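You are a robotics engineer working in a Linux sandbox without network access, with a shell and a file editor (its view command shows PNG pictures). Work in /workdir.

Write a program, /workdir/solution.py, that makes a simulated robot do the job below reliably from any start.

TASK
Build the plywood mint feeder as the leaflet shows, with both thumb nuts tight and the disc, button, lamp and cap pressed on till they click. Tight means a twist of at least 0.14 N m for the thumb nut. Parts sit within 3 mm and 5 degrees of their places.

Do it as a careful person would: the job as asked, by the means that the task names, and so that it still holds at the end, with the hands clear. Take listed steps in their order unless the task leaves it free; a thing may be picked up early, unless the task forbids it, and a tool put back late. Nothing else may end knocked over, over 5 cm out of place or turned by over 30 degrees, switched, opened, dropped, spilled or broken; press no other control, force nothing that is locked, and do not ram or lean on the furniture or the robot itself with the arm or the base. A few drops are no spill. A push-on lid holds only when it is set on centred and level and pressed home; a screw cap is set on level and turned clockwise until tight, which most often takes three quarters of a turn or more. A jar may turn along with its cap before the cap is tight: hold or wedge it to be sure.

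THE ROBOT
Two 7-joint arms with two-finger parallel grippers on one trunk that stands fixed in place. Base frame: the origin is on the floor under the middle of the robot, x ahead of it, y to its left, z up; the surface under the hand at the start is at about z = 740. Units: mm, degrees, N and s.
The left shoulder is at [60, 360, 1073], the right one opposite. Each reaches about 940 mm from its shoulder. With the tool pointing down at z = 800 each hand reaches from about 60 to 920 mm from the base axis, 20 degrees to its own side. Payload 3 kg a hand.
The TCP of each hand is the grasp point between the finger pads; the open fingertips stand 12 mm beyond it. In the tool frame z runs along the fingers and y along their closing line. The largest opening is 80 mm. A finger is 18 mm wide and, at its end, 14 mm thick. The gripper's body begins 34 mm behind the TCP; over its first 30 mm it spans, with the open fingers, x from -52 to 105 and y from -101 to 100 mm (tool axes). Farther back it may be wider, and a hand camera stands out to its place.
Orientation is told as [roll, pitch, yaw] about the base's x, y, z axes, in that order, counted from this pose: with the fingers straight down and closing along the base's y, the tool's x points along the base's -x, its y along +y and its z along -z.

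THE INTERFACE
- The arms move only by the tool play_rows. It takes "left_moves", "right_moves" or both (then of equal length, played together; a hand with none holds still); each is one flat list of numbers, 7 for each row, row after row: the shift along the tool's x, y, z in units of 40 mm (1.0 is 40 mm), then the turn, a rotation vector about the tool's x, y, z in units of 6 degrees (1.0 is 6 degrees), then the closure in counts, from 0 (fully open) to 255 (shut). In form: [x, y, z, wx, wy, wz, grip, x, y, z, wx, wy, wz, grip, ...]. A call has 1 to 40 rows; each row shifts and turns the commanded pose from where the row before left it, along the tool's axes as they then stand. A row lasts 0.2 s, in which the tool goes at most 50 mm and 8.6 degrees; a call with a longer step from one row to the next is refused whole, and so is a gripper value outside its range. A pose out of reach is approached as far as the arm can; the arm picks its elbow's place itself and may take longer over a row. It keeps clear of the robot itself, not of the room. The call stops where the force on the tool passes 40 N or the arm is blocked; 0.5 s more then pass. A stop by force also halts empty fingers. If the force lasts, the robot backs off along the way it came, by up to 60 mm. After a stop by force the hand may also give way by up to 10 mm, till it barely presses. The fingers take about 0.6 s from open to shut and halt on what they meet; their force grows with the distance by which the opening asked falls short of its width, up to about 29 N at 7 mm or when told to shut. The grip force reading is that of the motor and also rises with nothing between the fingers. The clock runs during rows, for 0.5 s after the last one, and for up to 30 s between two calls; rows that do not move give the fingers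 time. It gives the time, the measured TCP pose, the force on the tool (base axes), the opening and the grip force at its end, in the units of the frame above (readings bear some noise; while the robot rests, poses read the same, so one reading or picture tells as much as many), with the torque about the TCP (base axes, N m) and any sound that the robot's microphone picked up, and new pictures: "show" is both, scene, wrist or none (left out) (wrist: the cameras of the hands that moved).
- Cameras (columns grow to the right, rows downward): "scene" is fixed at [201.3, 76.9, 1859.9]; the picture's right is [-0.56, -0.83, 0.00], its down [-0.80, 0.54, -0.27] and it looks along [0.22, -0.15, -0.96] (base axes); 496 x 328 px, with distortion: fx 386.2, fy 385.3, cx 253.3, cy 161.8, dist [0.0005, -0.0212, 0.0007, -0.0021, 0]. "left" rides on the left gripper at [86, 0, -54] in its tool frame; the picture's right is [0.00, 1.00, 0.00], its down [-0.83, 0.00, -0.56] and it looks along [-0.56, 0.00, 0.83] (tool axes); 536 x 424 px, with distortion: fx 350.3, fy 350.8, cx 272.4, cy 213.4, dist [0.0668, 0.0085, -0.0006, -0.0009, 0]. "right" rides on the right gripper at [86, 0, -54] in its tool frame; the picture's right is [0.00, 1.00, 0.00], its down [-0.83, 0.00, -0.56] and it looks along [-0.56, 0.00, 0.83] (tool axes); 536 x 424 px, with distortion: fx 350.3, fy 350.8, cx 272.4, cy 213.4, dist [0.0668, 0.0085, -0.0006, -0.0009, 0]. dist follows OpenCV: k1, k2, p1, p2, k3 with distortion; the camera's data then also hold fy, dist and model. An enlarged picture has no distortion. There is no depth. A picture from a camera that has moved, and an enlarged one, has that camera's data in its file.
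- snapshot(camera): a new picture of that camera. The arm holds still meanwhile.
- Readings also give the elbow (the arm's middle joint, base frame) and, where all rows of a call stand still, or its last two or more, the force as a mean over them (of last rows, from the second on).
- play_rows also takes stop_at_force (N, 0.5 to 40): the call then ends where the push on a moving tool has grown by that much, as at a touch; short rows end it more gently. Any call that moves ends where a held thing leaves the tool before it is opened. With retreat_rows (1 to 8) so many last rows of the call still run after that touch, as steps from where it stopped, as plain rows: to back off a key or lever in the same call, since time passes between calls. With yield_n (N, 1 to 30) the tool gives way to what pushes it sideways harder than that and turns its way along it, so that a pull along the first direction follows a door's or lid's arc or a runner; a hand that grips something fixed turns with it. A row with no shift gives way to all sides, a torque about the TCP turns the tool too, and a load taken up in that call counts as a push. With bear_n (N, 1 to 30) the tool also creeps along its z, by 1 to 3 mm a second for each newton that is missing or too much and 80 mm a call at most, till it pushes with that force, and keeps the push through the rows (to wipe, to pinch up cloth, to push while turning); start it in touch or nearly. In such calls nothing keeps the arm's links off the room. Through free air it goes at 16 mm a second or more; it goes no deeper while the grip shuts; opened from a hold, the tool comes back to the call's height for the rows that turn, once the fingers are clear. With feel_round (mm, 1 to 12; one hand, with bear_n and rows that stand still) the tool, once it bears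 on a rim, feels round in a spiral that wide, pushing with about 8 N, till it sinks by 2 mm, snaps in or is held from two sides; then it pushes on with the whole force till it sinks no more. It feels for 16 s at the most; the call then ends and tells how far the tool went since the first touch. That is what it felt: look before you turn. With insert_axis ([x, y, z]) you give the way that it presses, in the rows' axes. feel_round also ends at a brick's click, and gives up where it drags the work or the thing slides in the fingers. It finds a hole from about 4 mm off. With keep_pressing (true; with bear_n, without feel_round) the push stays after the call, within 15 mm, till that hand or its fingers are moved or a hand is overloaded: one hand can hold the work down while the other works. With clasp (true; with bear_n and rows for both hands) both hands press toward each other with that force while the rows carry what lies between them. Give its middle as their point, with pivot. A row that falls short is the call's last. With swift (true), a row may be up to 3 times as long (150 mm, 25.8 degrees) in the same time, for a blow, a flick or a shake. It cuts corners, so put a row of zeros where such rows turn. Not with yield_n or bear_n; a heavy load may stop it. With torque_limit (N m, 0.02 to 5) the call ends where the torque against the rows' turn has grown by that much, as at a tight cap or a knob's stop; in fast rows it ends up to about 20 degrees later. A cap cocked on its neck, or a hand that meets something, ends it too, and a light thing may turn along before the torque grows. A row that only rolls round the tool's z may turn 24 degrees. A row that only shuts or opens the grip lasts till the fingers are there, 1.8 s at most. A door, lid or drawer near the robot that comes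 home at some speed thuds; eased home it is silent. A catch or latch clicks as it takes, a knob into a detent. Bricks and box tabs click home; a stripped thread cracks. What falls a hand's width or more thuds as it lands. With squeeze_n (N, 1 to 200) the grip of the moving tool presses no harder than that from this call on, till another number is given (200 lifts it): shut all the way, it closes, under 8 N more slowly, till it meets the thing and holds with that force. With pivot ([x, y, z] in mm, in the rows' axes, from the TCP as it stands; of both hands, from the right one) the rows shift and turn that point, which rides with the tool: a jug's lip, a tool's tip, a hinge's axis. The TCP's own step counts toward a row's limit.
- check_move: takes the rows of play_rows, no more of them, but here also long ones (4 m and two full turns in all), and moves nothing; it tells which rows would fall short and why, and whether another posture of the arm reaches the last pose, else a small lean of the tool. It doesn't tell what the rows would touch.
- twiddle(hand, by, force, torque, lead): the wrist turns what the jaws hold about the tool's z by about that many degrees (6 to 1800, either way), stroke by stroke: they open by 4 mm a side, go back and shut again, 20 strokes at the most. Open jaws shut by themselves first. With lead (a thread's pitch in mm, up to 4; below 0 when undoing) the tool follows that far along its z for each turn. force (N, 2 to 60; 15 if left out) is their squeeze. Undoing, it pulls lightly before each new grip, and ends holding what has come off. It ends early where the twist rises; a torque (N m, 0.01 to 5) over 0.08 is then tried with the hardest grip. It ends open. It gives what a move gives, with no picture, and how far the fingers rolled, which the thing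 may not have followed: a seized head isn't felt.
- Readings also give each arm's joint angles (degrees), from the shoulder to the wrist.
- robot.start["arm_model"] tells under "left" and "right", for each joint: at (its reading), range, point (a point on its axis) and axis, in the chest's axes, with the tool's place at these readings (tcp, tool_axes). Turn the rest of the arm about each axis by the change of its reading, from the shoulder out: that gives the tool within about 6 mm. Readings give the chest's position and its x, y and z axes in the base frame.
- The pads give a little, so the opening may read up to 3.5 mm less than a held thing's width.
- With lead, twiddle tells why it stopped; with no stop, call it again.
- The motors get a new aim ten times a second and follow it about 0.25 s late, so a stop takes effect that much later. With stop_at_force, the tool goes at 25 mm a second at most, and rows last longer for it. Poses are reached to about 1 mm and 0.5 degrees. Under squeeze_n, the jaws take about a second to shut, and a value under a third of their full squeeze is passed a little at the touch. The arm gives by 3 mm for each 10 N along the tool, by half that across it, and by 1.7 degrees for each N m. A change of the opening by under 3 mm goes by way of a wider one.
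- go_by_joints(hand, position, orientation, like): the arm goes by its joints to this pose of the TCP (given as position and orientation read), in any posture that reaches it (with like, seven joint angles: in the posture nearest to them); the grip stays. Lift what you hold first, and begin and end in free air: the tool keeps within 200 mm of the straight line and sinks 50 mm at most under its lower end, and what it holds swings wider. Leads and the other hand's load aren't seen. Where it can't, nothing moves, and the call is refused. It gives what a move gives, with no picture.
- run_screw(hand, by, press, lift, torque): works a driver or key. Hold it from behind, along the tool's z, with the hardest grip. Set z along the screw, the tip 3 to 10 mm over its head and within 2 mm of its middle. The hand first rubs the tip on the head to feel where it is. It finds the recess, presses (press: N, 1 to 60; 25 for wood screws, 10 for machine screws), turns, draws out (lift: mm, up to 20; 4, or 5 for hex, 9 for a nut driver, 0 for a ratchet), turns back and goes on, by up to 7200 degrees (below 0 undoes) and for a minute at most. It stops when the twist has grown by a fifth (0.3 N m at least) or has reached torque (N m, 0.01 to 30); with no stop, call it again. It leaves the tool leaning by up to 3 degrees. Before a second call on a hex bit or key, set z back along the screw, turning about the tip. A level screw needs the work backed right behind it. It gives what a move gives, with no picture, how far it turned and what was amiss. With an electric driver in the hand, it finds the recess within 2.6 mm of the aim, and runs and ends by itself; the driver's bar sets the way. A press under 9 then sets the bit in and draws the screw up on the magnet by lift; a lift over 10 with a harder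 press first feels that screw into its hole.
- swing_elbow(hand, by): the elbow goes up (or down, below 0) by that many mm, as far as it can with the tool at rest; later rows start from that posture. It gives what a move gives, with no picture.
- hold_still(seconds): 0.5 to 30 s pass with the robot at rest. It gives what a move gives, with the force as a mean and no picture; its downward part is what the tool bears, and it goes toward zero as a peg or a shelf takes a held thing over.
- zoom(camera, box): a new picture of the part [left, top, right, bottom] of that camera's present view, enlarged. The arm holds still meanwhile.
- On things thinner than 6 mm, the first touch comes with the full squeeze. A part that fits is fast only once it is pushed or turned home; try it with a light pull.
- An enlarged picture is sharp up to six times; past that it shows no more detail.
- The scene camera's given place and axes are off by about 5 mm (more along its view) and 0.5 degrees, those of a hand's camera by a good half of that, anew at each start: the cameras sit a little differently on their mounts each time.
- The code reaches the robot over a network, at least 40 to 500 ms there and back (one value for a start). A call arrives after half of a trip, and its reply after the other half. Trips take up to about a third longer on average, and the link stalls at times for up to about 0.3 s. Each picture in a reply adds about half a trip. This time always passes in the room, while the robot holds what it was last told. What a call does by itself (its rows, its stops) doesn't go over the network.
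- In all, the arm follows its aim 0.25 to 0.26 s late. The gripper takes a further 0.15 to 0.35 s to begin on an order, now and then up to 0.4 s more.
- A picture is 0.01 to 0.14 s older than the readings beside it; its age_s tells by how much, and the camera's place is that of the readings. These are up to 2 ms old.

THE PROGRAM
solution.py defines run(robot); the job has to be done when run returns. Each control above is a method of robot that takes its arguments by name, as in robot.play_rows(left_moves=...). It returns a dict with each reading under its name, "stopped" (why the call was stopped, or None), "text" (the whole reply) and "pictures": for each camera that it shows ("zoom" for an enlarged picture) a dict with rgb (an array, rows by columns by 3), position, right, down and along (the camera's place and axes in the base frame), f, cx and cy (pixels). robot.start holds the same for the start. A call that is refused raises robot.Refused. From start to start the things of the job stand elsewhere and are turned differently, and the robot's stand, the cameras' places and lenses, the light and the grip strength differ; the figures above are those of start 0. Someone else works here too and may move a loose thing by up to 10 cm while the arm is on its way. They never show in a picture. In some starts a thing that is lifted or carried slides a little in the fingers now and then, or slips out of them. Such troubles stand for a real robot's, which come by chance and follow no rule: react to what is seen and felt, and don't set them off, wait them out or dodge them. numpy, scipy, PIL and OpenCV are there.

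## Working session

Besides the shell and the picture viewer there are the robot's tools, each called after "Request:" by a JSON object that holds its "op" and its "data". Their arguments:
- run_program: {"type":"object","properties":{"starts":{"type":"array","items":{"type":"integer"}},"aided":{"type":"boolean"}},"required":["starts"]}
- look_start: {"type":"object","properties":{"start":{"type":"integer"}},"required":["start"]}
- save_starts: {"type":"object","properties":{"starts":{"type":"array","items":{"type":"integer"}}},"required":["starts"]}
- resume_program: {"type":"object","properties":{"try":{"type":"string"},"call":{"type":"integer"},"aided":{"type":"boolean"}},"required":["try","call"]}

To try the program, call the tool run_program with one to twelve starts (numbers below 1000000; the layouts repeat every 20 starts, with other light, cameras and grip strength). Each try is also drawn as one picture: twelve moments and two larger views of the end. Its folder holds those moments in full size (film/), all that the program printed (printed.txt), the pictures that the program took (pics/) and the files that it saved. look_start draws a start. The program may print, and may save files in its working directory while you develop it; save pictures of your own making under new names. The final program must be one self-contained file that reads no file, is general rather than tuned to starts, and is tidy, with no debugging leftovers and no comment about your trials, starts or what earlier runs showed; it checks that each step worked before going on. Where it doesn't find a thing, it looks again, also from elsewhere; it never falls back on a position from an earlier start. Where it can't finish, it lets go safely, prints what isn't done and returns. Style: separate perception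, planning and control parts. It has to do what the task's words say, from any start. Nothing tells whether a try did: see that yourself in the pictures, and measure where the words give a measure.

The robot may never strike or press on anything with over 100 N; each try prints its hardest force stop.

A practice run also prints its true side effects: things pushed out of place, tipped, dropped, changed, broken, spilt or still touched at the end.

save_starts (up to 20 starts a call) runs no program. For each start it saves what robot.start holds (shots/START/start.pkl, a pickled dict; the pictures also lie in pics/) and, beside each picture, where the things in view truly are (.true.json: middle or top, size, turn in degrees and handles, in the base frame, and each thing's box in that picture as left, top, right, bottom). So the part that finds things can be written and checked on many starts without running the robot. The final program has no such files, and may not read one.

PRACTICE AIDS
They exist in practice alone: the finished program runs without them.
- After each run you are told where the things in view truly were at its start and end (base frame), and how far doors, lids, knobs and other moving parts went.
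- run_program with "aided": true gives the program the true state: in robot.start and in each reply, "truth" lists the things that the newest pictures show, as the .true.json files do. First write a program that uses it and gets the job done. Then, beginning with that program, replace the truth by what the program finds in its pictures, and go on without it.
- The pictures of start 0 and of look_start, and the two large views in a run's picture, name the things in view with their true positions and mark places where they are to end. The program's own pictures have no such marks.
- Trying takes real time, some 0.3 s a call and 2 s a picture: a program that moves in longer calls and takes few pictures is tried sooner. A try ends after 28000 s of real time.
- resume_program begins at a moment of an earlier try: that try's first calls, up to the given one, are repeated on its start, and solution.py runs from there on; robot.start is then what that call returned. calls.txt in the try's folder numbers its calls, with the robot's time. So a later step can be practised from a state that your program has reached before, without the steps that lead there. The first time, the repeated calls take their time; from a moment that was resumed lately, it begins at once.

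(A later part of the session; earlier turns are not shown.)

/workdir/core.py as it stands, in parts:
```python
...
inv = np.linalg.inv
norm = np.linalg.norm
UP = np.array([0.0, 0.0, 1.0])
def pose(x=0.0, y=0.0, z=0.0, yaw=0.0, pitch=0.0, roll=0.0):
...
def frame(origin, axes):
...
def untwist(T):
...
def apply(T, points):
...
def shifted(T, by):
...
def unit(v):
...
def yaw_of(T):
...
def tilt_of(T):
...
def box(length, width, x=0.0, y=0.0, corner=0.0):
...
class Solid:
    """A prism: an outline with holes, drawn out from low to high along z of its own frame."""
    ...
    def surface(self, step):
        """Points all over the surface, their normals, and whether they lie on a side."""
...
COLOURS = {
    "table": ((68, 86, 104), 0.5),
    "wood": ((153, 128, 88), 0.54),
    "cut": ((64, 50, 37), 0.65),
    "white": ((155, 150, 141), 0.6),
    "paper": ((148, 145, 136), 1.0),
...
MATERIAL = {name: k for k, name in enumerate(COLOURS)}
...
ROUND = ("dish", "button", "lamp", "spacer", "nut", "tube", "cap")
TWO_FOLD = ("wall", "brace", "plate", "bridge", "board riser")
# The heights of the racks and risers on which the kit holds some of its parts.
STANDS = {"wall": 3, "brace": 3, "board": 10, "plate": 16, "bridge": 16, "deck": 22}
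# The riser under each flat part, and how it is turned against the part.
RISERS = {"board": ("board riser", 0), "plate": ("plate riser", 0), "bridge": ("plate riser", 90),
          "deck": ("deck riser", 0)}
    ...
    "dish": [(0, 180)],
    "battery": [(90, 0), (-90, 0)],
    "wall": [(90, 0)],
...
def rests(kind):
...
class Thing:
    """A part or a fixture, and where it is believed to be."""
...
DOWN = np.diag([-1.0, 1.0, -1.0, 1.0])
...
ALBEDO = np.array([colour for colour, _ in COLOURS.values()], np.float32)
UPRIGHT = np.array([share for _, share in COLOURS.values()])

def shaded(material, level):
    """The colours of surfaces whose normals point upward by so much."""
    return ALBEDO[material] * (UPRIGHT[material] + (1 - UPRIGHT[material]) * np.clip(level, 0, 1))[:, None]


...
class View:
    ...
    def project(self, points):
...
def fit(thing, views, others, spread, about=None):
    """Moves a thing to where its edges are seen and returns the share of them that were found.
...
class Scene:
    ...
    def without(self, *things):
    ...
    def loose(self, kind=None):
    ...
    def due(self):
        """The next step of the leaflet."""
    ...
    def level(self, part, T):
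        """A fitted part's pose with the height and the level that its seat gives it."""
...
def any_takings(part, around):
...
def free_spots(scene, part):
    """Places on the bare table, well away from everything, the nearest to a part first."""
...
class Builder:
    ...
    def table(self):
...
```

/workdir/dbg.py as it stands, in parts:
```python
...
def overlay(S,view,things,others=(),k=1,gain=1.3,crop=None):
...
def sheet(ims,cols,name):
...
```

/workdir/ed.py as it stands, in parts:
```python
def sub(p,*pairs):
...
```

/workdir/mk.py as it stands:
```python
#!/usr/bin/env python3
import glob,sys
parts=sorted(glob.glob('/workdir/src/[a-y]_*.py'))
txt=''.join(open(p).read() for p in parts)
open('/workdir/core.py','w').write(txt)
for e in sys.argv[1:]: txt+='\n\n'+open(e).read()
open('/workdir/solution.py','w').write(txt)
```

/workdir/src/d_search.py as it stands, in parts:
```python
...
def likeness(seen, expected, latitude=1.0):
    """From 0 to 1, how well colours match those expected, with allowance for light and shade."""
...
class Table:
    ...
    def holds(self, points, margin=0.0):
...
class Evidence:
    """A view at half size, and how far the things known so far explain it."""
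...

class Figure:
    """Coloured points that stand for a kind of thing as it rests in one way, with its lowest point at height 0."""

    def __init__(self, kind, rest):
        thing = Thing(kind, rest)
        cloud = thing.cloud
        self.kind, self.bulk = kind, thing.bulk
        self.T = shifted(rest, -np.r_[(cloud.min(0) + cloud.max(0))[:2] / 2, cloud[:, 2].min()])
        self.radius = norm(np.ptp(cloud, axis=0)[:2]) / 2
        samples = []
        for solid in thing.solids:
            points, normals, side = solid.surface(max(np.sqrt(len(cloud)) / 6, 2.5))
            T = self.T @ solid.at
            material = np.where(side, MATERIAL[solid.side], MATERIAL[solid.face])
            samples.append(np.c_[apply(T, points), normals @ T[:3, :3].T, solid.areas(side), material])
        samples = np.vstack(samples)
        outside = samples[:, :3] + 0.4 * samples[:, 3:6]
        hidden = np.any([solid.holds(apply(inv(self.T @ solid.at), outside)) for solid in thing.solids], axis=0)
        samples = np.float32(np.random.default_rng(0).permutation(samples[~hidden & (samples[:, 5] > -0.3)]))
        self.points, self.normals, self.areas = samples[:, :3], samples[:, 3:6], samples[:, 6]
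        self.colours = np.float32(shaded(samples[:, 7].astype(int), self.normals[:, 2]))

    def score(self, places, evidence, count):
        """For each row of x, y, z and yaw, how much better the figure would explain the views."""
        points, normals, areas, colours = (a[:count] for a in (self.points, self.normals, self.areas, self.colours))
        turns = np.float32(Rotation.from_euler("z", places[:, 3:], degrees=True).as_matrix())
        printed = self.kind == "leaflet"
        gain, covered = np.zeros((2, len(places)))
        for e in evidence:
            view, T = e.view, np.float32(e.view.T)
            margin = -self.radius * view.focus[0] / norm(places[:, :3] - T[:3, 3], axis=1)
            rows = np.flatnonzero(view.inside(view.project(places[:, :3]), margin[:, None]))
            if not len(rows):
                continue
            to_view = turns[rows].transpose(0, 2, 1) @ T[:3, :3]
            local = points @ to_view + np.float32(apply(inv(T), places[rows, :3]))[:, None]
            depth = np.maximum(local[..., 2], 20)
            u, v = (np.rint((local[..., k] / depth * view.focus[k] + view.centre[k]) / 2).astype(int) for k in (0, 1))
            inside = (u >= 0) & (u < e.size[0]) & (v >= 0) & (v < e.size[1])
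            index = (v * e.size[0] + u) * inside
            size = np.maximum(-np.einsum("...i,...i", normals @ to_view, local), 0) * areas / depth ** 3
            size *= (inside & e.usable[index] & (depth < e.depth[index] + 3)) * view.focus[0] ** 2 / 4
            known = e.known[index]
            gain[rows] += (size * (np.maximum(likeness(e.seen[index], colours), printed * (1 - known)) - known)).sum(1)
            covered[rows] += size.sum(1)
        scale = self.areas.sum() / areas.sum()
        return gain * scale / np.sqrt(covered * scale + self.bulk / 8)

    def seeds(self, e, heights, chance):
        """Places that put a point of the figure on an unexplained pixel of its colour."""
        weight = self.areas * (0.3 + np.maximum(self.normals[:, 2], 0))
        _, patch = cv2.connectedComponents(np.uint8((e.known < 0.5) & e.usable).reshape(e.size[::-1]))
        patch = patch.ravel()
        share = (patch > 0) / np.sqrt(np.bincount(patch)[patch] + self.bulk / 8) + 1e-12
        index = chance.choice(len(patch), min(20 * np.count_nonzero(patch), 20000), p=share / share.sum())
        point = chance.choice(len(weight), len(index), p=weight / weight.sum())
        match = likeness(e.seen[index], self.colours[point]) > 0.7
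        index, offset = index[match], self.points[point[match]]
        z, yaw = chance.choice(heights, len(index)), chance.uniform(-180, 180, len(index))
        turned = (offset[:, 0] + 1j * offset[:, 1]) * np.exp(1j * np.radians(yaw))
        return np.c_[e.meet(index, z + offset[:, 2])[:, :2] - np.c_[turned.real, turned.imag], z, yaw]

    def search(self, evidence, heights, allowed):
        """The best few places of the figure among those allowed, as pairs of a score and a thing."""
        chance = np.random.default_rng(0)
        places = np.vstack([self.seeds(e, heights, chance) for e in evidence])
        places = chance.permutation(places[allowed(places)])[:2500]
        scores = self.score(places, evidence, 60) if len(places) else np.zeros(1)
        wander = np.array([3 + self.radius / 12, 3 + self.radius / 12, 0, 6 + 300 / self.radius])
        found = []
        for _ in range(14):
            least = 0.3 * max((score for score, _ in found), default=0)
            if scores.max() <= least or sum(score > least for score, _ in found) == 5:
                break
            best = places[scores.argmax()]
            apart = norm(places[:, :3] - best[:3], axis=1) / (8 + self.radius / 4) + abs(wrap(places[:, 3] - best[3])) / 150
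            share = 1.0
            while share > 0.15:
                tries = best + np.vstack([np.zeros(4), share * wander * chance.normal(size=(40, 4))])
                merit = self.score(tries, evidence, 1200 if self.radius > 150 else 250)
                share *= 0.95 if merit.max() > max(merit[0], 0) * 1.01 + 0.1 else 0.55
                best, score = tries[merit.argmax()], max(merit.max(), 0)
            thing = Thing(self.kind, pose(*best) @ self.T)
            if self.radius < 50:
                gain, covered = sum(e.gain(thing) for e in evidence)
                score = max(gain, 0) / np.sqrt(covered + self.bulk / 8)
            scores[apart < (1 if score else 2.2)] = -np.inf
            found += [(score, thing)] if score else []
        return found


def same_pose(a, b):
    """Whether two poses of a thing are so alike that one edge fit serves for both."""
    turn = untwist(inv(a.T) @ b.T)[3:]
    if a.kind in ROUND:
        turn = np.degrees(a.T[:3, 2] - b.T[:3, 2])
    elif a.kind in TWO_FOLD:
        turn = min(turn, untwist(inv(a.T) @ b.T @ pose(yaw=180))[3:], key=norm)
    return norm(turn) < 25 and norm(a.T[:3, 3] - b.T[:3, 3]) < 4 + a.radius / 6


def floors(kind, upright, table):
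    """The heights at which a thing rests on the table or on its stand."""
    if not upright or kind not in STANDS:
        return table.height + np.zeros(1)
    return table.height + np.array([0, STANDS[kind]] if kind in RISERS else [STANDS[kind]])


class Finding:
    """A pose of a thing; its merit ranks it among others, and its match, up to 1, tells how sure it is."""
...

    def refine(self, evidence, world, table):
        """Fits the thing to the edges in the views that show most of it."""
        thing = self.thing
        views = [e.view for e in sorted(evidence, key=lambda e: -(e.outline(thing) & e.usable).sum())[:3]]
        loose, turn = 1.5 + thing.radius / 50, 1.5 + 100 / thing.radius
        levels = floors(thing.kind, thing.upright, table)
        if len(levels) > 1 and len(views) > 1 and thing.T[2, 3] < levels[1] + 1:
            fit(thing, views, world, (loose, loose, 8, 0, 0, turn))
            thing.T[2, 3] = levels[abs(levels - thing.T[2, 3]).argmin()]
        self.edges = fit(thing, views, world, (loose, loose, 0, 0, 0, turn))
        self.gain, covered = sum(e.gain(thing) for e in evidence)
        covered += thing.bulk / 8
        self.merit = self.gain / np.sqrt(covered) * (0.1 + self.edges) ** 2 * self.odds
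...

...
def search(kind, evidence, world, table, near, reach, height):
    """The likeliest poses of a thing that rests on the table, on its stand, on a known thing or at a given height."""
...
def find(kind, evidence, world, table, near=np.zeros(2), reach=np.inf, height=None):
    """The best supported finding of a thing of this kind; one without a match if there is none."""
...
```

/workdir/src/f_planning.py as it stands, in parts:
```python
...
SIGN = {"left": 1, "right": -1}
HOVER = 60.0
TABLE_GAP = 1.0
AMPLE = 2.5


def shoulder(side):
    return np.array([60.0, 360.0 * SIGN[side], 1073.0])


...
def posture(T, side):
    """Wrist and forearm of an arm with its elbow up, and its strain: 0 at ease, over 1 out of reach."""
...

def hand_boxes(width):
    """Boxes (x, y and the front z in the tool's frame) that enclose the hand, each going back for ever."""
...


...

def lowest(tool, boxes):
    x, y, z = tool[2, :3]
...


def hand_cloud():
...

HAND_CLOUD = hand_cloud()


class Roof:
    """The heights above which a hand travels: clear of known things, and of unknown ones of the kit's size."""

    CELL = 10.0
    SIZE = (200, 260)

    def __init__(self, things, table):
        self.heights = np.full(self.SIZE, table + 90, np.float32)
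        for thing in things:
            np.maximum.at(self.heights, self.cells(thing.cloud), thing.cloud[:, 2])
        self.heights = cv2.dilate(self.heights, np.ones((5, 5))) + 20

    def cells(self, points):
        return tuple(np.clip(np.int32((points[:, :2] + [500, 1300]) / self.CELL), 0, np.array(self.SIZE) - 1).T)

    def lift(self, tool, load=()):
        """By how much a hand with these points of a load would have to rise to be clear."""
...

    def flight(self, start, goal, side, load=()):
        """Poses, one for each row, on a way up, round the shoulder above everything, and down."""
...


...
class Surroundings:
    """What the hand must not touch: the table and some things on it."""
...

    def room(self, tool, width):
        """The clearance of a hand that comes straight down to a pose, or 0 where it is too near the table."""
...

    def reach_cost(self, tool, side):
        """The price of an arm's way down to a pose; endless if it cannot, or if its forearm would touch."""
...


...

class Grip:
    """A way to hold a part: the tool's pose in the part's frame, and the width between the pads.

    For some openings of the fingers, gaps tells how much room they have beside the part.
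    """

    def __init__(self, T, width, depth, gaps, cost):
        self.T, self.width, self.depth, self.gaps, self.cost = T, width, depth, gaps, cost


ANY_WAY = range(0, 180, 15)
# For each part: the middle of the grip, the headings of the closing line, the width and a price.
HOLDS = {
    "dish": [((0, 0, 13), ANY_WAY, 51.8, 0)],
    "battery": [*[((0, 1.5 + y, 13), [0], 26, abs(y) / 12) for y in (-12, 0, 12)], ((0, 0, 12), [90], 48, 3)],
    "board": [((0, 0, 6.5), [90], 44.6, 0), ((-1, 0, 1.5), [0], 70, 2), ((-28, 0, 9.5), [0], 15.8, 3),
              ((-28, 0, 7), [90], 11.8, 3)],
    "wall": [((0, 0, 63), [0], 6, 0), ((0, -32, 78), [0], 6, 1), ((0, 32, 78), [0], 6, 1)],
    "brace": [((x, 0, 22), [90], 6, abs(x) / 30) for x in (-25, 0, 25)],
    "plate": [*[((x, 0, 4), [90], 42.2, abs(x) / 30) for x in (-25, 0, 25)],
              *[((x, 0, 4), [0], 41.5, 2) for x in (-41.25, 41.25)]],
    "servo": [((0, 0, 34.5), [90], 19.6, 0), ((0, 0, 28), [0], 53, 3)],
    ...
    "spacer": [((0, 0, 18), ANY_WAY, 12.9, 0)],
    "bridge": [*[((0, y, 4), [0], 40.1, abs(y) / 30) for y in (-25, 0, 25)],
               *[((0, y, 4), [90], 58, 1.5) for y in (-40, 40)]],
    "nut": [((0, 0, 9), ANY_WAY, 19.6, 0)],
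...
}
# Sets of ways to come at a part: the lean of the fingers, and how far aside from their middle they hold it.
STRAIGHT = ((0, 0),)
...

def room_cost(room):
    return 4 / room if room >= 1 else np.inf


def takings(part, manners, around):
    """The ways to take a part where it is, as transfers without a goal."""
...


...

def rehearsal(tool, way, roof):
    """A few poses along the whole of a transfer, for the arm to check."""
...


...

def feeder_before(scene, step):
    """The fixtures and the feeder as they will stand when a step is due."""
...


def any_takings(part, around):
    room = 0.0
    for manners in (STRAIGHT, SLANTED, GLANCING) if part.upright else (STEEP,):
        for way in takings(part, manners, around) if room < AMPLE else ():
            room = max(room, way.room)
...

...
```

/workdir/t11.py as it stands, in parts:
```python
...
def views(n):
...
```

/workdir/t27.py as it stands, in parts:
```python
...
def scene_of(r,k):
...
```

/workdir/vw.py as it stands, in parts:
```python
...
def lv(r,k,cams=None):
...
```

```bash
cd /workdir && cp -r src bak/src_021 && cat ed.py && cat > e1.py <<'E'
from ed import sub
sub('f',
('def hand_boxes(width):','def lowest('),
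'''def hand_boxes(width, gap=0):
    """Boxes (x, y and the front z in the tool's frame) that enclose the hand, each going back for ever.

    With a gap, they enclose the fingers on their whole way from that opening to the width.
    """
    inner, outer = width / 2, max(width, gap) / 2
    fingers = [(-9, 9, inner, outer + 14, 12), (-10, 10, inner, outer + 20, -4), (-11, 11, inner, outer + 26, -14)]
    body = [(-21, 21, -101, 101, -34), (-52, 0, -18, 18, -43), (70, 106, -14, 14, -46), (0, 106, -14, 14, -70),
            (-46, 46, -46, 46, -90), (-88, 88, -88, 88, -115)]
    return np.array(fingers + [(a, b, -d, -c, z) for a, b, c, d, z in fingers] + body, np.float32)


def clearance(tool, boxes, points, far, rising=False):
    """The least distance, as far as it matters, between the points and the boxes on a tool that may rise from there."""
    to_tool = np.float32(inv(tool))
    x, y, z = to_tool[:3, :3] @ np.float32(points).T + to_tool[:3, 3:]
    slopes = np.float32(rising * tool[2, :2] / tool[2, 2] if rising else (0, 0))

    def beside(value, slope, low, high, front):
        passing = value + slope * np.maximum(front - z, 0)
        share = 1 / np.hypot(1, slope)
        if slope > 0:
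            return np.maximum((low - passing) * share, value - high)
        return np.maximum(low - value, (passing - high) * share)

    half = np.where(z < far - 43, np.float32(106), np.float32(21))
    near = (z < 12 + far) & (beside(x, slopes[0], -half, half, 12) < far) & (beside(y, slopes[1], -101, 101, 12) < far)
    x, y, z = x[near], y[near], z[near]
    x0, x1, y0, y1, front = boxes.T[..., None]
    outside = beside(x, slopes[0], x0, x1, front), beside(y, slopes[1], y0, y1, front), z - front
    return float(np.sqrt(sum(np.maximum(d, 0) ** 2 for d in outside).min(initial=far ** 2)))


''',
('    def room(self, tool, width):','    def reach_cost('),
'''    def room(self, tool, width, gap):
        """The clearance of a hand that comes straight down to a pose and shuts there; 0 if too near the table."""
        boxes = hand_boxes(width, gap)
        if min(lowest(tool, boxes[:6]) - TABLE_GAP, lowest(tool, boxes[6:]) - 4) < self.table:
            return 0.0
        return clearance(tool, boxes, self.points, 8.0, rising=True)

''',
('    def __init__(self, things, table):\n        self.heights = np.full(self.SIZE','    def cells('),
'''    def __init__(self, things, table):
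        self.known = np.full(self.SIZE, table, np.float32)
        for thing in things:
            np.maximum.at(self.known, self.cells(thing.cloud), thing.cloud[:, 2])
        self.known = cv2.dilate(self.known, np.ones((5, 5)))
        self.heights = np.maximum(self.known, table + 90) + 20

''',
'''    def flight(self, start, goal, side, load=()):''',
'''    def skims(self, tool, load=()):
        """Whether a hand with these points of a load is close to a known thing."""
        points = apply(tool, np.vstack([HAND_CLOUD, *load]))
        return (self.known[self.cells(points)] + 5 > points[:, 2]).any()

    def flight(self, start, goal, side, load=()):''',
('class Grip:','ANY_WAY = '),
'''class Grip:
    """A way to hold a part: the tool's pose in the part's frame, and the width between the pads.

    For some openings of the fingers, gaps tells how much room they have beside the part.
    """

    def __init__(self, shape, T, width, depth, cost):
        self.T, self.width, self.depth, self.cost = T, width, depth, cost
        self.gaps = {}
        if clearance(T, hand_boxes(width + 1), shape, 1.0) > 0.2:
            beside = shape[apply(inv(T), shape)[:, 2] < 12]
            self.gaps = {gap: clearance(T, hand_boxes(gap)[[0, 3]], beside, 8.0)
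                         for gap in np.minimum(width + np.array([5, 8, 12]), 80)}


''',
'''    "plate": [*[((x, 0, 4), [90], 42.2, abs(x) / 30) for x in (-25, 0, 25)],
              *[((x, 0, 4), [0], 41.5, 2) for x in (-41.25, 41.25)]],''',
'''    "plate": [*[((x, 0, 4.8), [90], 42.2, abs(x) / 30) for x in (-25, 0, 25)],
              *[((x, 0, 4.8), [0], 41.5, 2) for x in (-41.25, 41.25)]],''',
'''    "bridge": [*[((0, y, 4), [0], 40.1, abs(y) / 30) for y in (-25, 0, 25)],
               *[((0, y, 4), [90], 58, 1.5) for y in (-40, 40)]],''',
'''    "bridge": [*[((0, y, 4.8), [0], 40.1, abs(y) / 30) for y in (-25, 0, 25)],
               *[((0, y, 4.8), [90], 58, 1.5) for y in (-40, 40)]],''',
('# Sets of ways to come at a part','def room_cost'),
'''# The same for a fallen part that one hand picks up for the other.  Without a heading, the closing line is its z.
PINCHES = {
    "dish": [((0, 0, 6), ANY_WAY, 51.8, 0)],
    "battery": [*[((0, y, 6), [0], 26, 0) for y in (-12, 0, 15)], ((0, 0, 6), [90], 48, 2), ((0, 0, 8.7), [None], 17.5, 2)],
    "board": [*[((x, 0, 2.5), [90], 46, abs(x) / 30) for x in (-15, 0, 15)], ((-1, 0, 1.5), [0], 70, 2)],
    "wall": [((0, 0, 39.5), [None], 61, 0), *[((0, y, 81), [90], 51.7, 1) for y in (-41.15, 41.15)],
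             *[((0, y, 0), [90], 20, 3) for y in (-36, 36)], *[((0, y, 25), [0], 6, 0) for y in (-45, 45)]],
    "brace": [*[((x, 0, 15), [None], 30, abs(x) / 40) for x in (-35, -20, 20, 35)],
              *[((x, 0, 10), [90], 6, 0) for x in (-35, 35)]],
    "plate": [((x, 0, 3), headings, width, 0) for x in (-35, 35) for headings, width in (([90], 42.2), ([None], 6))],
    "servo": [((0, 0, 8), [90], 19.6, 0), ((0, 0, 8), [0], 39.2, 1)],
    "button": [((0, 0, 4), ANY_WAY, 15.6, 0)],
    "lamp": [((0, 0, 4), ANY_WAY, 15.6, 0)],
    "bridge": [((0, y, 3), headings, width, 0) for y in (-40, 40) for headings, width in (([0], 40.1), ([None], 6))],
    "nut": [((0, 0, 1.4), ANY_WAY, 12, 0)],
    "tube": [((0, 0, z), ANY_WAY, 27.9, 0) for z in (9, 42)],
    "cap": [((0, 0, 4), ANY_WAY, 33.9, 0)],
}
# Sets of ways to come at a part: the lean of the fingers, and how far aside from their middle they hold it.
STRAIGHT = ((0, 0),)
SLANTED = tuple(itertools.product((-30, -15, 15, 30), [0]))
GLANCING = tuple(itertools.product((-40, -30, -20, -10, 0, 10, 20, 30, 40), (-5.5, 5.5)))
STEEP = tuple(itertools.product((-65, -60, -55, -50, -45, 45, 50, 55, 60, 65), (-4, 0, 4)))


def usable(grips):
    return sorted((grip for grip in grips if grip.gaps), key=lambda grip: grip.cost)


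@functools.lru_cache(None)
def grips(kind, manners):
    """The grips of these manners on a part that leave the fingers clear of it."""
    shape = Thing(kind, np.eye(4)).shape
    found = []
    for middle, headings, width, price in HOLDS[kind]:
        turns = [turn + side for turn in (headings[:1] if manners == STEEP else headings) for side in (90, 270)]
        for turn, (tilt, aside), depth in itertools.product(turns, manners, (3, 6, 8.5)):
            T = pose(*middle, turn, tilt) @ DOWN @ pose(aside, 0, -depth)
            found.append(Grip(shape, T, width, depth, price + min(abs(tilt), 30) / 8 + (depth - 3 + abs(aside)) / 10))
    return usable(found)


def pinches(part):
    """The grips from above on a fallen part, whichever way it lies."""
    found, down = [], -part.T[2, :3]
    for middle, headings, width, price in PINCHES.get(part.kind, ()):
        for heading, sign in itertools.product(headings, (1, -1)):
            closing = sign * (UP if heading is None else pose(yaw=heading)[:3, 0])
            along = unit(down - (down @ closing) * closing)
            for lean, depth in itertools.product((0, -20, 20), (6, 8.5, 10.2)) if abs(down @ closing) < ASKEW else ():
                T = frame(middle, np.c_[np.cross(closing, along), closing, along]) @ pose(pitch=lean) @ pose(z=-depth)
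                found.append(Grip(part.shape, T, width, depth, price + abs(lean) / 10 + depth / 10))
    return usable(found)


class Transfer:
    """A plan: one hand takes a part by a grip, with its fingers so wide open, and brings it to a goal.

    It takes the part from where it lies, or out of the other hand at the end of a transfer that comes before.
    """

    def __init__(self, part, side, grip, gap, room, cost, goal=None, before=None):
        self.part, self.side, self.grip, self.gap = part, side, grip, gap
        self.room, self.cost, self.goal, self.before = room, cost, goal, before
        self.taken = (before.goal if before else part.T) @ grip.T

    def to(self, goal, cost=0.0):
        return Transfer(self.part, self.side, self.grip, self.gap, self.room, self.cost + cost, goal)

    def resembles(self, other):
        """At how many of its two ends this plan holds the hand much as another does."""
        ends = (self.taken, other.taken), (self.goal @ self.grip.T, other.goal @ other.grip.T)
        own = sum(norm(untwist(inv(a) @ b)) < 25 for a, b in ends) * (self.side == other.side)
        return own + (self.before.resembles(other) if self.before else 0)


''',
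('def takings(','def rehearsal('),
'''def takings(part, choice, around):
    """The ways to take a part where it is by a choice of grips, as transfers without a goal."""
    near = around.near(part.middle)
    for grip in choice:
        tool = part.T @ grip.T
        if abs(tool[2, 1]) > ASKEW or tool[2, 2] > -0.4 or near.room(tool, grip.width, min(grip.gaps)) < 1:
            continue
        rooms = {gap: near.room(tool, grip.width, gap) for gap in grip.gaps}
        cost, gap = min((room_cost(room) + room_cost(grip.gaps[gap]) / 2, gap) for gap, room in rooms.items())
        for side in SIGN:
            total = grip.cost + cost + 10 * abs(tool[2, 1]) + near.reach_cost(tool, side)
            if total < np.inf:
                yield Transfer(part, side, grip, gap, rooms[gap], total)


def transfers(ways, goals, around):
    """The ways of taking a part that also bring it to one of the goals, the best first."""
    near = around.near(goals[0][:3, 3])
    found, known = [], {}
    for way, goal in itertools.product(ways, goals):
        tool, width = goal @ way.grip.T, way.grip.width
        key = way.side, width, *np.round(tool[:3].ravel(), 1)
        if key not in known:
            known[key] = near.reach_cost(tool, way.side)
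            known[key] += known[key] < np.inf and room_cost(near.room(tool, width, width + 6))
        if known[key] < np.inf:
            found.append(way.to(goal, known[key] + tilt_of(goal) / 4))
    return sorted(found, key=lambda transfer: transfer.cost)


def meetings(first, second, roof, table):
    """The best few poses of a part in the air at which two hands can both hold it, each with its price."""
    tools = {way.side: way.grip.T for way in (first, second)}
    across = unit(tools["right"][:3, 2] - tools["left"][:3, 2])
    ahead = unit(np.cross(across, [0.3, 0.5, 0.8]))
    between = inv(frame(first.grip.T[:3, 3], np.c_[ahead, across, np.cross(ahead, across)]))
    found = []
    for x, yaw, roll, pitch in itertools.product((420, 520), (-25, 0, 25), (-20, 0, 20), range(0, 360, 20)):
        T = pose(x, 0, table + 280, yaw, 0, roll) @ pose(pitch=pitch) @ between
        if all((T @ tool)[2, 2] < 0.1 for tool in tools.values()):
            strains = [posture(T @ tool @ pose(z=-back), side)[2] for side, tool in tools.items() for back in (0, APART)]
            if max(strains) < 1 and all(roof.lift(T @ tool) < 0 for tool in tools.values()):
                found.append((2 * max(strains) + (abs(yaw) + abs(roll)) / 50 + sum((T @ tool)[2, 2] + 1 for tool in tools.values()), T))
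    return sorted(found, key=lambda meeting: meeting[0])[:4]


def relays(part, manners, goals, things, table):
    """The transfers in which one hand picks up a fallen part and the other takes it over to one of the goals."""
    around = Surroundings(things, table)
    firsts = sorted(takings(part, pinches(part), around), key=lambda way: way.cost)[:40]
    offered = [Transfer(part, side, grip, gap, AMPLE, grip.cost + room_cost(grip.gaps[gap]) / 2)
               for each in manners for grip in grips(part.kind, each) for gap in [sorted(grip.gaps)[len(grip.gaps) // 2]]
               for side in SIGN if any(way.side != side for way in firsts)]
    seconds = {}
    for way in transfers(offered, goals, around):
        seconds.setdefault((way.side, way.grip), way)
    pairs = []
    for first in firsts:
        cloud = apply(first.grip.T, hand_surface(first.grip.width, first.grip.width + 8))
        for second in [way for way in seconds.values() if way.side != first.side][:60]:
            room = clearance(second.grip.T, hand_boxes(second.grip.width, second.gap), cloud, 12.0)
            if room > 2:
                pairs.append((first.cost + second.cost + 20 / room, first, second))
    found, roof = [], Roof(things, table)
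    for cost, first, second in sorted(pairs, key=lambda pair: pair[0])[:40]:
        for price, T in meetings(first, second, roof, table) if len(found) < 30 else ():
            found.append(Transfer(part, second.side, second.grip, second.gap, first.room, cost + price, second.goal, first.to(T)))
    return sorted(found, key=lambda way: way.cost)


''',
('def rehearsal(','def feeder_before('),
'''def rehearsal(tool, way, roof, handing_over=False):
    """A few poses along the whole of a transfer, for the arm to check."""
    path = []
    for goal, in_the_air in (way.taken, way.before), (way.goal @ way.grip.T, handing_over):
        clear = goal @ pose(z=-APART) if in_the_air else shifted(goal, HOVER * UP)
        flight = roof.flight(tool, clear, way.side)
        path += [flight[k] for k in np.unique(np.linspace(0, len(flight) - 1, 14).astype(int))] + [goal, clear]
        tool = clear
    return path


def seating_manners(step):
    return (STRAIGHT,) if step.end == "screw" else (STRAIGHT, SLANTED)


def seatings(scene, part, step, things):
    """The transfers that bring a part to its seat among these things."""
    around = Surroundings([thing for thing in things if thing is not part], scene.table.height)
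    goals = [scene.goal(step, turn) for turn in step.turns]
    found = []
    for manners in seating_manners(step) if tilt_of(part.T) < 50 else ():
        if not found or found[0].cost > 5:
            found += transfers(takings(part, grips(part.kind, manners), around), goals, around)
            found.sort(key=lambda way: way.cost)
    return found


def relayed_seatings(scene, part, step, things):
    """The transfers that bring a fallen part to its seat by way of both hands."""
    goals = [scene.goal(step, turn) for turn in step.turns]
    return relays(part, seating_manners(step), goals, [thing for thing in things if thing is not part], scene.table.height)


''',
'''    for manners in (STRAIGHT, SLANTED, GLANCING) if part.upright else (STEEP,):
        for way in takings(part, manners, around) if room < AMPLE else ():''',
'''    for manners in (STRAIGHT, SLANTED, GLANCING) * int(tilt_of(part.T) < 50) + (STEEP,) * (not part.upright):
        for way in takings(part, grips(part.kind, manners), around) if room < AMPLE else ():''',
'''HAND_CLOUD = hand_cloud()
''','''HAND_CLOUD = hand_cloud()


@functools.lru_cache(None)
def hand_surface(width, gap):
    """Points close together on the faces of the hand's boxes."""
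    faces = []
    for x0, x1, y0, y1, front in hand_boxes(width, gap):
        back, step = (front - 22, 3.0) if front > -20 else (front - 70, 8.0)
        faces.append(Solid(box(x1 - x0, y1 - y0, (x0 + x1) / 2, (y0 + y1) / 2), back, front, "hand").cloud(step))
    return np.vstack(faces)
''',
'''AMPLE = 2.5
''','''AMPLE = 2.5
# How far apart the hands keep before and after one takes a part from the other.
APART = 90.0
# The sine of the steepest slope that the fingers' closing line may have when they pick a part up.
ASKEW = 0.4
''')
E
python3 e1.py && python3 mk.py && sed -n '/^def relocations/,$p' src/f_planning.py
```

```text
def sub(p,*pairs):
    p='/workdir/src/'+{'a':'a_geometry','b':'b_models','c':'c_perception','d':'d_search','e':'e_scene','f':'f_planning','g':'g_control','h':'h_task'}[p]+'.py' if len(p)==1 else p
    s=open(p).read()
    for a,b in zip(pairs[::2],pairs[1::2]):
        if isinstance(a,tuple):
            assert s.count(a[0])==1,(p,a,s.count(a[0]));i=s.index(a[0]);j=s.index(a[1],i) if a[1] else len(s);s=s[:i]+b+s[j:]
        else: assert s.count(a)==1,(p,a,s.count(a));s=s.replace(a,b)
    open(p,'w').write(s)
def relocations(scene, part, step, things):
    """The transfers that stand a part upright on a free spot, from where it can be fitted when its step is due."""
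    around = Surroundings([thing for thing in things if thing is not part], scene.table.height)
    then = feeder_before(scene, step) if part.kind != scene.due.kind else [thing for thing in things if thing is not part]
    ways = sorted(any_takings(part, around), key=lambda way: way.cost)[:30]
    leans = [(0, 0)] if part.upright or part.kind in ("wall", "brace") else itertools.product(range(-14, 15, 7), (0, 3))
    rests_on = [pose(z=drop - apply(pose(roll=lean), part.shape)[:, 2].min(), roll=lean) for lean, drop in leans]
    for spot in free_spots(scene, part) if ways and part.kind not in ("wall", "brace") else ():
        found = transfers(ways, [pose(*spot, yaw) @ rest for yaw in range(0, 360, 30) for rest in rests_on], around)
        for way in found:
            way.cost += (way.goal[2, 3] - spot[2]) / 3
        for yaw in list({round(yaw_of(way.goal)): 0 for way in found})[:1 if part.kind in ROUND else 6]:
            if seatings(scene, Thing(part.kind, pose(*spot, yaw)), step, then):
                return [way for way in found if part.kind in ROUND or round(yaw_of(way.goal)) == yaw]
    return []


def blockers(scene, part, step):
    """The fewest loose parts that have to go for a part to be brought to its seat, or stood up."""
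    def free(*gone):
        return (seatings if part.upright else relocations)(scene, part, step, scene.without(*gone))

    def distance(other):
        return min(norm(other.cloud - point, axis=1).min() for point in (part.middle, scene.goal(step)[:3, 3]))

    near = sorted((other for other in scene.loose() if other is not part and other.kind not in ("wall", "brace")
                   and distance(other) < 160), key=distance)
    if not near or not free(*near):
        return []
    for other in near[::-1]:
        if free(*(each for each in near if each is not other)):
            near.remove(other)
    return near
```

```bash
cd /workdir && cat > e2.py <<'E'
from ed import sub
sub('b',
'''TWO_FOLD = ("wall", "brace", "plate", "bridge", "board riser")
''','''TWO_FOLD = ("wall", "brace", "plate", "bridge", "board riser")
# Parts that stand only in a rack, and parts that are the same upside down, with their heights.
RACKED = ("wall", "brace")
REVERSIBLE = {"plate": 6, "bridge": 6, "spacer": 25}
''',
'''    "battery": [(90, 0), (-90, 0)],''','''    "battery": [(90, 0), (-90, 0), (0, 180)],''')
sub('f',
('def seating_manners(','def feeder_before('),
'''def seatings(scene, part, step, things):
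    """The transfers that bring a part to its seat among these things."""
    others = [thing for thing in things if thing is not part]
    around = Surroundings(others, scene.table.height)
    goals = [scene.goal(step, turn) for turn in step.turns]
    found = []
    for manners in (STRAIGHT, SLANTED)[:1 if step.end == "screw" else 2] if tilt_of(part.T) < 50 else ():
        if not found or found[0].cost > 5:
            found += transfers(takings(part, grips(part.kind, manners), around), goals, around)
            found.sort(key=lambda way: way.cost)
    if not found and not part.upright and part.kind in RACKED:
        return relays(part, goals, others, scene.table.height)
    return found


''',
'def relays(part, manners, goals, things, table):','def relays(part, goals, things, table):',
'''for each in manners for grip in grips(part.kind, each) for gap''','''for grip in grips(part.kind, STRAIGHT) + grips(part.kind, SLANTED) for gap''',
('def relocations(',None),
'''def relocations(scene, part, step, things):
    """The transfers that stand a part upright on a free spot, from where it can be fitted when its step is due."""
    others = [thing for thing in things if thing is not part]
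    around = Surroundings(others, scene.table.height)
    then = others if part.kind == scene.due.kind else feeder_before(scene, step)
    ways = sorted(any_takings(part, around), key=lambda way: way.cost)[:30]
    leans = [(0, 0)] if part.upright else itertools.product(range(-14, 15, 7), (0, 3))
    rests_on = [pose(z=drop - apply(pose(roll=lean), part.shape)[:, 2].min(), roll=lean) for lean, drop in leans]
    for k, spot in enumerate(free_spots(scene, part) if part.kind not in RACKED else ()):
        goals = [pose(*spot, yaw) for yaw in range(0, 360, 30)]
        found = transfers(ways, [goal @ rest for goal in goals for rest in rests_on], around)
        if not found and not part.upright and k < 2:
            found = relays(part, goals, others, scene.table.height)
        for way in found:
            way.cost += (way.goal[2, 3] - spot[2]) / 3
        for yaw in list({round(yaw_of(way.goal)): 0 for way in found})[:1 if part.kind in ROUND else 6]:
            if seatings(scene, Thing(part.kind, pose(*spot, yaw)), step, then):
                return [way for way in found if part.kind in ROUND or round(yaw_of(way.goal)) == yaw]
    return []


def blockers(scene, part, step):
    """The fewest loose parts that have to go for a part to be brought to its seat, or stood up."""
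    def free(*gone):
        plan = seatings if part.upright or part.kind in RACKED else relocations
        return plan(scene, part, step, scene.without(*gone))

    def distance(other):
        return min(norm(other.cloud - point, axis=1).min() for point in (part.middle, scene.goal(step)[:3, 3]))

    near = sorted((other for other in scene.loose() if other is not part and other.kind not in RACKED
                   and distance(other) < 160), key=distance)
    if not near or not free(*near):
        return []
    for other in near[::-1]:
        if free(*(each for each in near if each is not other)):
            near.remove(other)
    return near
''')
sub('d',
('class Figure:','    def seeds('),
'''class Figure:
    """Coloured points that stand for a kind of thing.

    Given a way in which it rests, the figure has its lowest point at height 0; else it has its middle there.
    """

    def __init__(self, kind, rest=None):
        free = rest is None
        thing = Thing(kind, np.eye(4) if free else rest)
        cloud, middle = thing.cloud, thing.middle
        self.kind, self.bulk = kind, thing.bulk
        self.T = shifted(thing.T, -np.r_[middle[:2], middle[2] if free else cloud[:, 2].min()])
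        self.radius = norm(np.ptp(cloud, axis=0)[:2 + free]) / 2
        samples = []
        for solid in thing.solids:
            points, normals, side = solid.surface(max(np.sqrt(len(cloud)) / 6, 2.5))
            T = self.T @ solid.at
            material = np.where(side, MATERIAL[solid.side], MATERIAL[solid.face])
            samples.append(np.c_[apply(T, points), normals @ T[:3, :3].T, solid.areas(side), material])
        samples = np.vstack(samples)
        outside = samples[:, :3] + 0.4 * samples[:, 3:6]
        hidden = np.any([solid.holds(apply(inv(self.T @ solid.at), outside)) for solid in thing.solids], axis=0)
        samples = np.float32(np.random.default_rng(0).permutation(samples[~hidden & (free | (samples[:, 5] > -0.3))]))
        self.points, self.normals, self.areas = samples[:, :3], samples[:, 3:6], samples[:, 6]
        self.materials = samples[:, 7].astype(int)
        self.colours = shaded(self.materials, self.normals[:, 2])

    def score(self, positions, turns, evidence, count):
        """For each position and rotation, how much better the figure would explain the views."""
        points, normals, areas = self.points[:count], self.normals[:count], self.areas[:count]
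        turns = np.float32(turns.as_matrix())
        colours = shaded(self.materials[:count], turns[:, 2] @ normals.T)
        printed = self.kind == "leaflet"
        gain, covered = np.zeros((2, len(positions)))
        for e in evidence:
            view, T = e.view, np.float32(e.view.T)
            margin = -self.radius * view.focus[0] / norm(positions - T[:3, 3], axis=1)
            rows = np.flatnonzero(view.inside(view.project(positions), margin[:, None]))
            if not len(rows):
                continue
            to_view = turns[rows].transpose(0, 2, 1) @ T[:3, :3]
            local = points @ to_view + np.float32(apply(inv(T), positions[rows]))[:, None]
            depth = np.maximum(local[..., 2], 20)
            u, v = (np.rint((local[..., k] / depth * view.focus[k] + view.centre[k]) / 2).astype(int) for k in (0, 1))
            inside = (u >= 0) & (u < e.size[0]) & (v >= 0) & (v < e.size[1])
            index = (v * e.size[0] + u) * inside
            size = np.maximum(-np.einsum("...i,...i", normals @ to_view, local), 0) * areas / depth ** 3
            size *= (inside & e.usable[index] & (depth < e.depth[index] + 3)) * view.focus[0] ** 2 / 4
            known = e.known[index]
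            like = np.maximum(likeness(e.seen[index], colours[rows]), printed * (1 - known))
            gain[rows] += (size * (like - known)).sum(1)
            covered[rows] += size.sum(1)
        scale = self.areas.sum() / areas.sum()
        return gain * scale / np.sqrt(covered * scale + self.bulk / 8)

    def rate(self, places, evidence, count):
        """The scores of rows of x, y, z and yaw."""
        return self.score(places[:, :3], Rotation.from_euler("z", places[:, 3:], degrees=True), evidence, count)

''',
'scores = self.score(places, evidence, 60)','scores = self.rate(places, evidence, 60)',
'merit = self.score(tries, evidence, 1200','merit = self.rate(tries, evidence, 1200',
'''def same_pose(a, b):''',
'''    def climb(self, thing, evidence, floor):
        """The best pose, turned any way and not below a floor, that small steps from that of a thing lead to."""
        chance = np.random.default_rng(0)
        T = thing.T @ inv(self.T)
        position, turn = T[:3, 3], Rotation.from_matrix(T[:3, :3])
        wander = np.repeat([2 + self.radius / 20, 4 + 200 / self.radius], 3)
        share = 1.0
        while share > 0.12:
            steps = np.vstack([np.zeros(6), share * wander * chance.normal(size=(70, 6))])
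            positions, turns = position + steps[:, :3], Rotation.from_rotvec(steps[:, 3:], degrees=True) * turn
            positions[:, 2] = np.maximum(positions[:, 2], floor - (turns.as_matrix()[:, 2] @ self.points.T).min(1))
            merit = self.score(positions, turns, evidence, 500)
            share *= 0.97 if merit.max() > max(merit[0], 0) * 1.005 + 0.05 else 0.6
            position, turn = positions[merit.argmax()], turns[merit.argmax()]
        return Thing(self.kind, frame(position, turn.as_matrix()) @ self.T)

    def turned_about(self, point, evidence):
        """The thing with its middle at a point, in the few unlike ways in which it best fits there."""
        turns = Rotation.random(1500, random_state=0)
        scores = self.score(np.tile(point, (len(turns), 1)), turns, evidence, 150)
        found = []
        for k in np.argsort(-scores)[:60]:
            thing = Thing(self.kind, frame(point, turns[k].as_matrix()) @ self.T)
            if len(found) < 4 and all(angle_between(thing, other) > 45 for other in found):
                found.append(thing)
        return found


def angle_between(a, b):
    """By how much two poses of a thing are turned against each other, as far as that shows."""
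    if a.kind in ROUND:
        return np.degrees(np.arccos(np.clip(a.T[:3, 2] @ b.T[:3, 2], -1, 1)))
    turns = (0, 180) if a.kind in TWO_FOLD else (0,)
    return min(norm(untwist(inv(a.T) @ b.T @ pose(yaw=turn))[3:]) for turn in turns)


def plainest(thing):
    """Of the poses that leave a thing looking the same, one with its top up and, if it is round, its x level."""
    T = thing.T
    if thing.kind in REVERSIBLE and T[2, 2] < 0:
        T = T @ pose(z=REVERSIBLE[thing.kind], roll=180)
    if thing.kind in ROUND:
        T = T @ pose(yaw=-np.degrees(np.arctan2(T[2, 0], T[2, 1])))
    return T


def same_pose(a, b):''',
('    turn = untwist(inv(a.T) @ b.T)[3:]\n    if a.kind in ROUND:','def floors('),
'''    return angle_between(a, b) < 25 and norm(a.T[:3, 3] - b.T[:3, 3]) < 4 + a.radius / 6


''',
'''    def refine(self, evidence, world, table):
        """Fits the thing to the edges in the views that show most of it."""''',
'''    def refine(self, evidence, world, table, free=False):
        """Fits the thing to the edges in the views that show most of it; unless free, it keeps its rest."""''',
'''        if len(levels) > 1 and len(views) > 1 and thing.T[2, 3] < levels[1] + 1:''',
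'''        if free:
            fit(thing, views, world, (loose, loose, loose, 1.5 * turn, 1.5 * turn, 1.5 * turn),
                frame(thing.middle, np.eye(3)))
            thing.T = plainest(thing)
        elif len(levels) > 1 and len(views) > 1 and thing.T[2, 3] < levels[1] + 1 and tilt_of(thing.T) < 0.1:''')
open('/workdir/src/d_search.py','a').write('''

def find_fallen(kind, evidence, world, table, near, reach):
    """The best supported finding of a thing that may also lean on others, from several views of it."""
    plain = find(kind, evidence, world, table, near, reach)
    ground = np.vstack([[(0, 0, 0)], *(thing.cloud for thing in world)])
    ground = ground[norm(ground[:, :2] - near[:2], axis=1) < reach + plain.thing.radius]
    heights = np.arange(table.height, ground[:, 2].max(initial=table.height) + 8, 4)

    def allowed(places):
        return norm(places[:, :2] - near[:2], axis=1) < reach

    def rated(thing):
        gain, covered = sum(e.gain(thing) for e in evidence)
        return Finding(thing, gain / np.sqrt(covered + thing.bulk / 8))

    rough = [pair for rest in rests(kind) for pair in Figure(kind, rest).search(evidence, heights, allowed)]
    starts = [thing for _, thing in sorted(rough, key=lambda pair: -pair[0])[:6]] + [plain.thing] * int(plain.gain > 0)
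    if not starts:
        return plain
    figure = Figure(kind)
    found = [rated(figure.climb(thing, evidence, table.height)) for thing in starts]
    middle = max(found, key=lambda finding: finding.merit).thing.middle
    found += [rated(figure.climb(thing, evidence, table.height)) for thing in figure.turned_about(middle, evidence)]
    short = []
    for finding in sorted(found, key=lambda finding: -finding.merit):
        if len(short) < 5 and not any(same_pose(finding.thing, other.thing) for other in short):
            short.append(finding)
    best = max((finding.refine(evidence, world, table, True) for finding in short), key=lambda finding: finding.merit)
    return best if best.merit > 1.25 * plain.merit else plain
''')
sub('c',
'''    return ALBEDO[material] * (UPRIGHT[material] + (1 - UPRIGHT[material]) * np.clip(level, 0, 1))[:, None]''',
'''    return ALBEDO[material] * (UPRIGHT[material] + (1 - UPRIGHT[material]) * np.clip(level, 0, 1))[..., None]''',
'UPRIGHT = np.array([share for _, share in COLOURS.values()])','UPRIGHT = np.array([share for _, share in COLOURS.values()], np.float32)')
E
python3 e2.py && python3 mk.py && cat > t31.py <<'E'
from t27 import *
# t31 run kind views x y
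r,kind=sys.argv[1:3];ks=[int(k) for k in sys.argv[3].split(',')];sc=scene_of(r,ks[-1]);V=[lv(r,k)[0] for k in ks]
near=np.array([float(sys.argv[4]),float(sys.argv[5])])
W=[t for t in sc.things if not(t.kind==kind and norm(t.middle[:2]-near)<60)]
t=time.time();E=[Evidence(v,W,sc.table) for v in V]
f=find_fallen(kind,E,W,sc.table,near,60);print(np.round(f.thing.middle,1),yaw_of(f.thing.T),tilt_of(f.thing.T),f.match,f.edges,time.time()-t)
dbg.sheet([dbg.overlay(core,v,[f.thing],W+[f.thing],k=1) for v in V],3,'/workdir/v/a.png')
E
python3 t31.py 21_46 board 135,136,138 495 -34; grep -n "closer \[view\|view1[34][0-9]" runs/021_start46/log.txt | tail -12 | cut -c1-100
```

```text
[492.4 -35.2 768. ] -79.05387276841405 0.6962443735943225 0.3898810482112239 0.7729810467321763 6.8899524211883545
511:    = sight(board(492.0 -33.3 752.0 y-79.1 t0.0), view143, 110) -> False (492.0 -33.3 752.0 y-79
516:      < closer [view144]
517:      = sight(board(492.0 -33.3 752.0 y-79.1 t0.0), view144, 170) -> True (492.5 -33.6 752.0 y-7
522:    = sight(board(492.5 -33.6 752.0 y-79.0 t0.0), view145, 110) -> False (492.5 -33.6 752.0 y-79
526:      < closer [view146]
527:      = sight(board(492.5 -33.6 752.0 y-79.0 t0.0), view146, 170) -> True (492.1 -33.5 752.0 y-7
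532:    = sight(board(492.1 -33.5 752.0 y-78.6 t0.0), view147, 110) -> False (492.1 -33.5 752.0 y-78
536:      < closer [view148]
537:      = sight(board(492.1 -33.5 752.0 y-78.6 t0.0), view148, 170) -> True (492.2 -33.6 752.0 y-7
542:    = sight(board(492.2 -33.6 752.0 y-78.6 t0.0), view149, 110) -> False (492.2 -33.6 752.0 y-78
546:      < closer [view150]
556:      < closer [view152]
```

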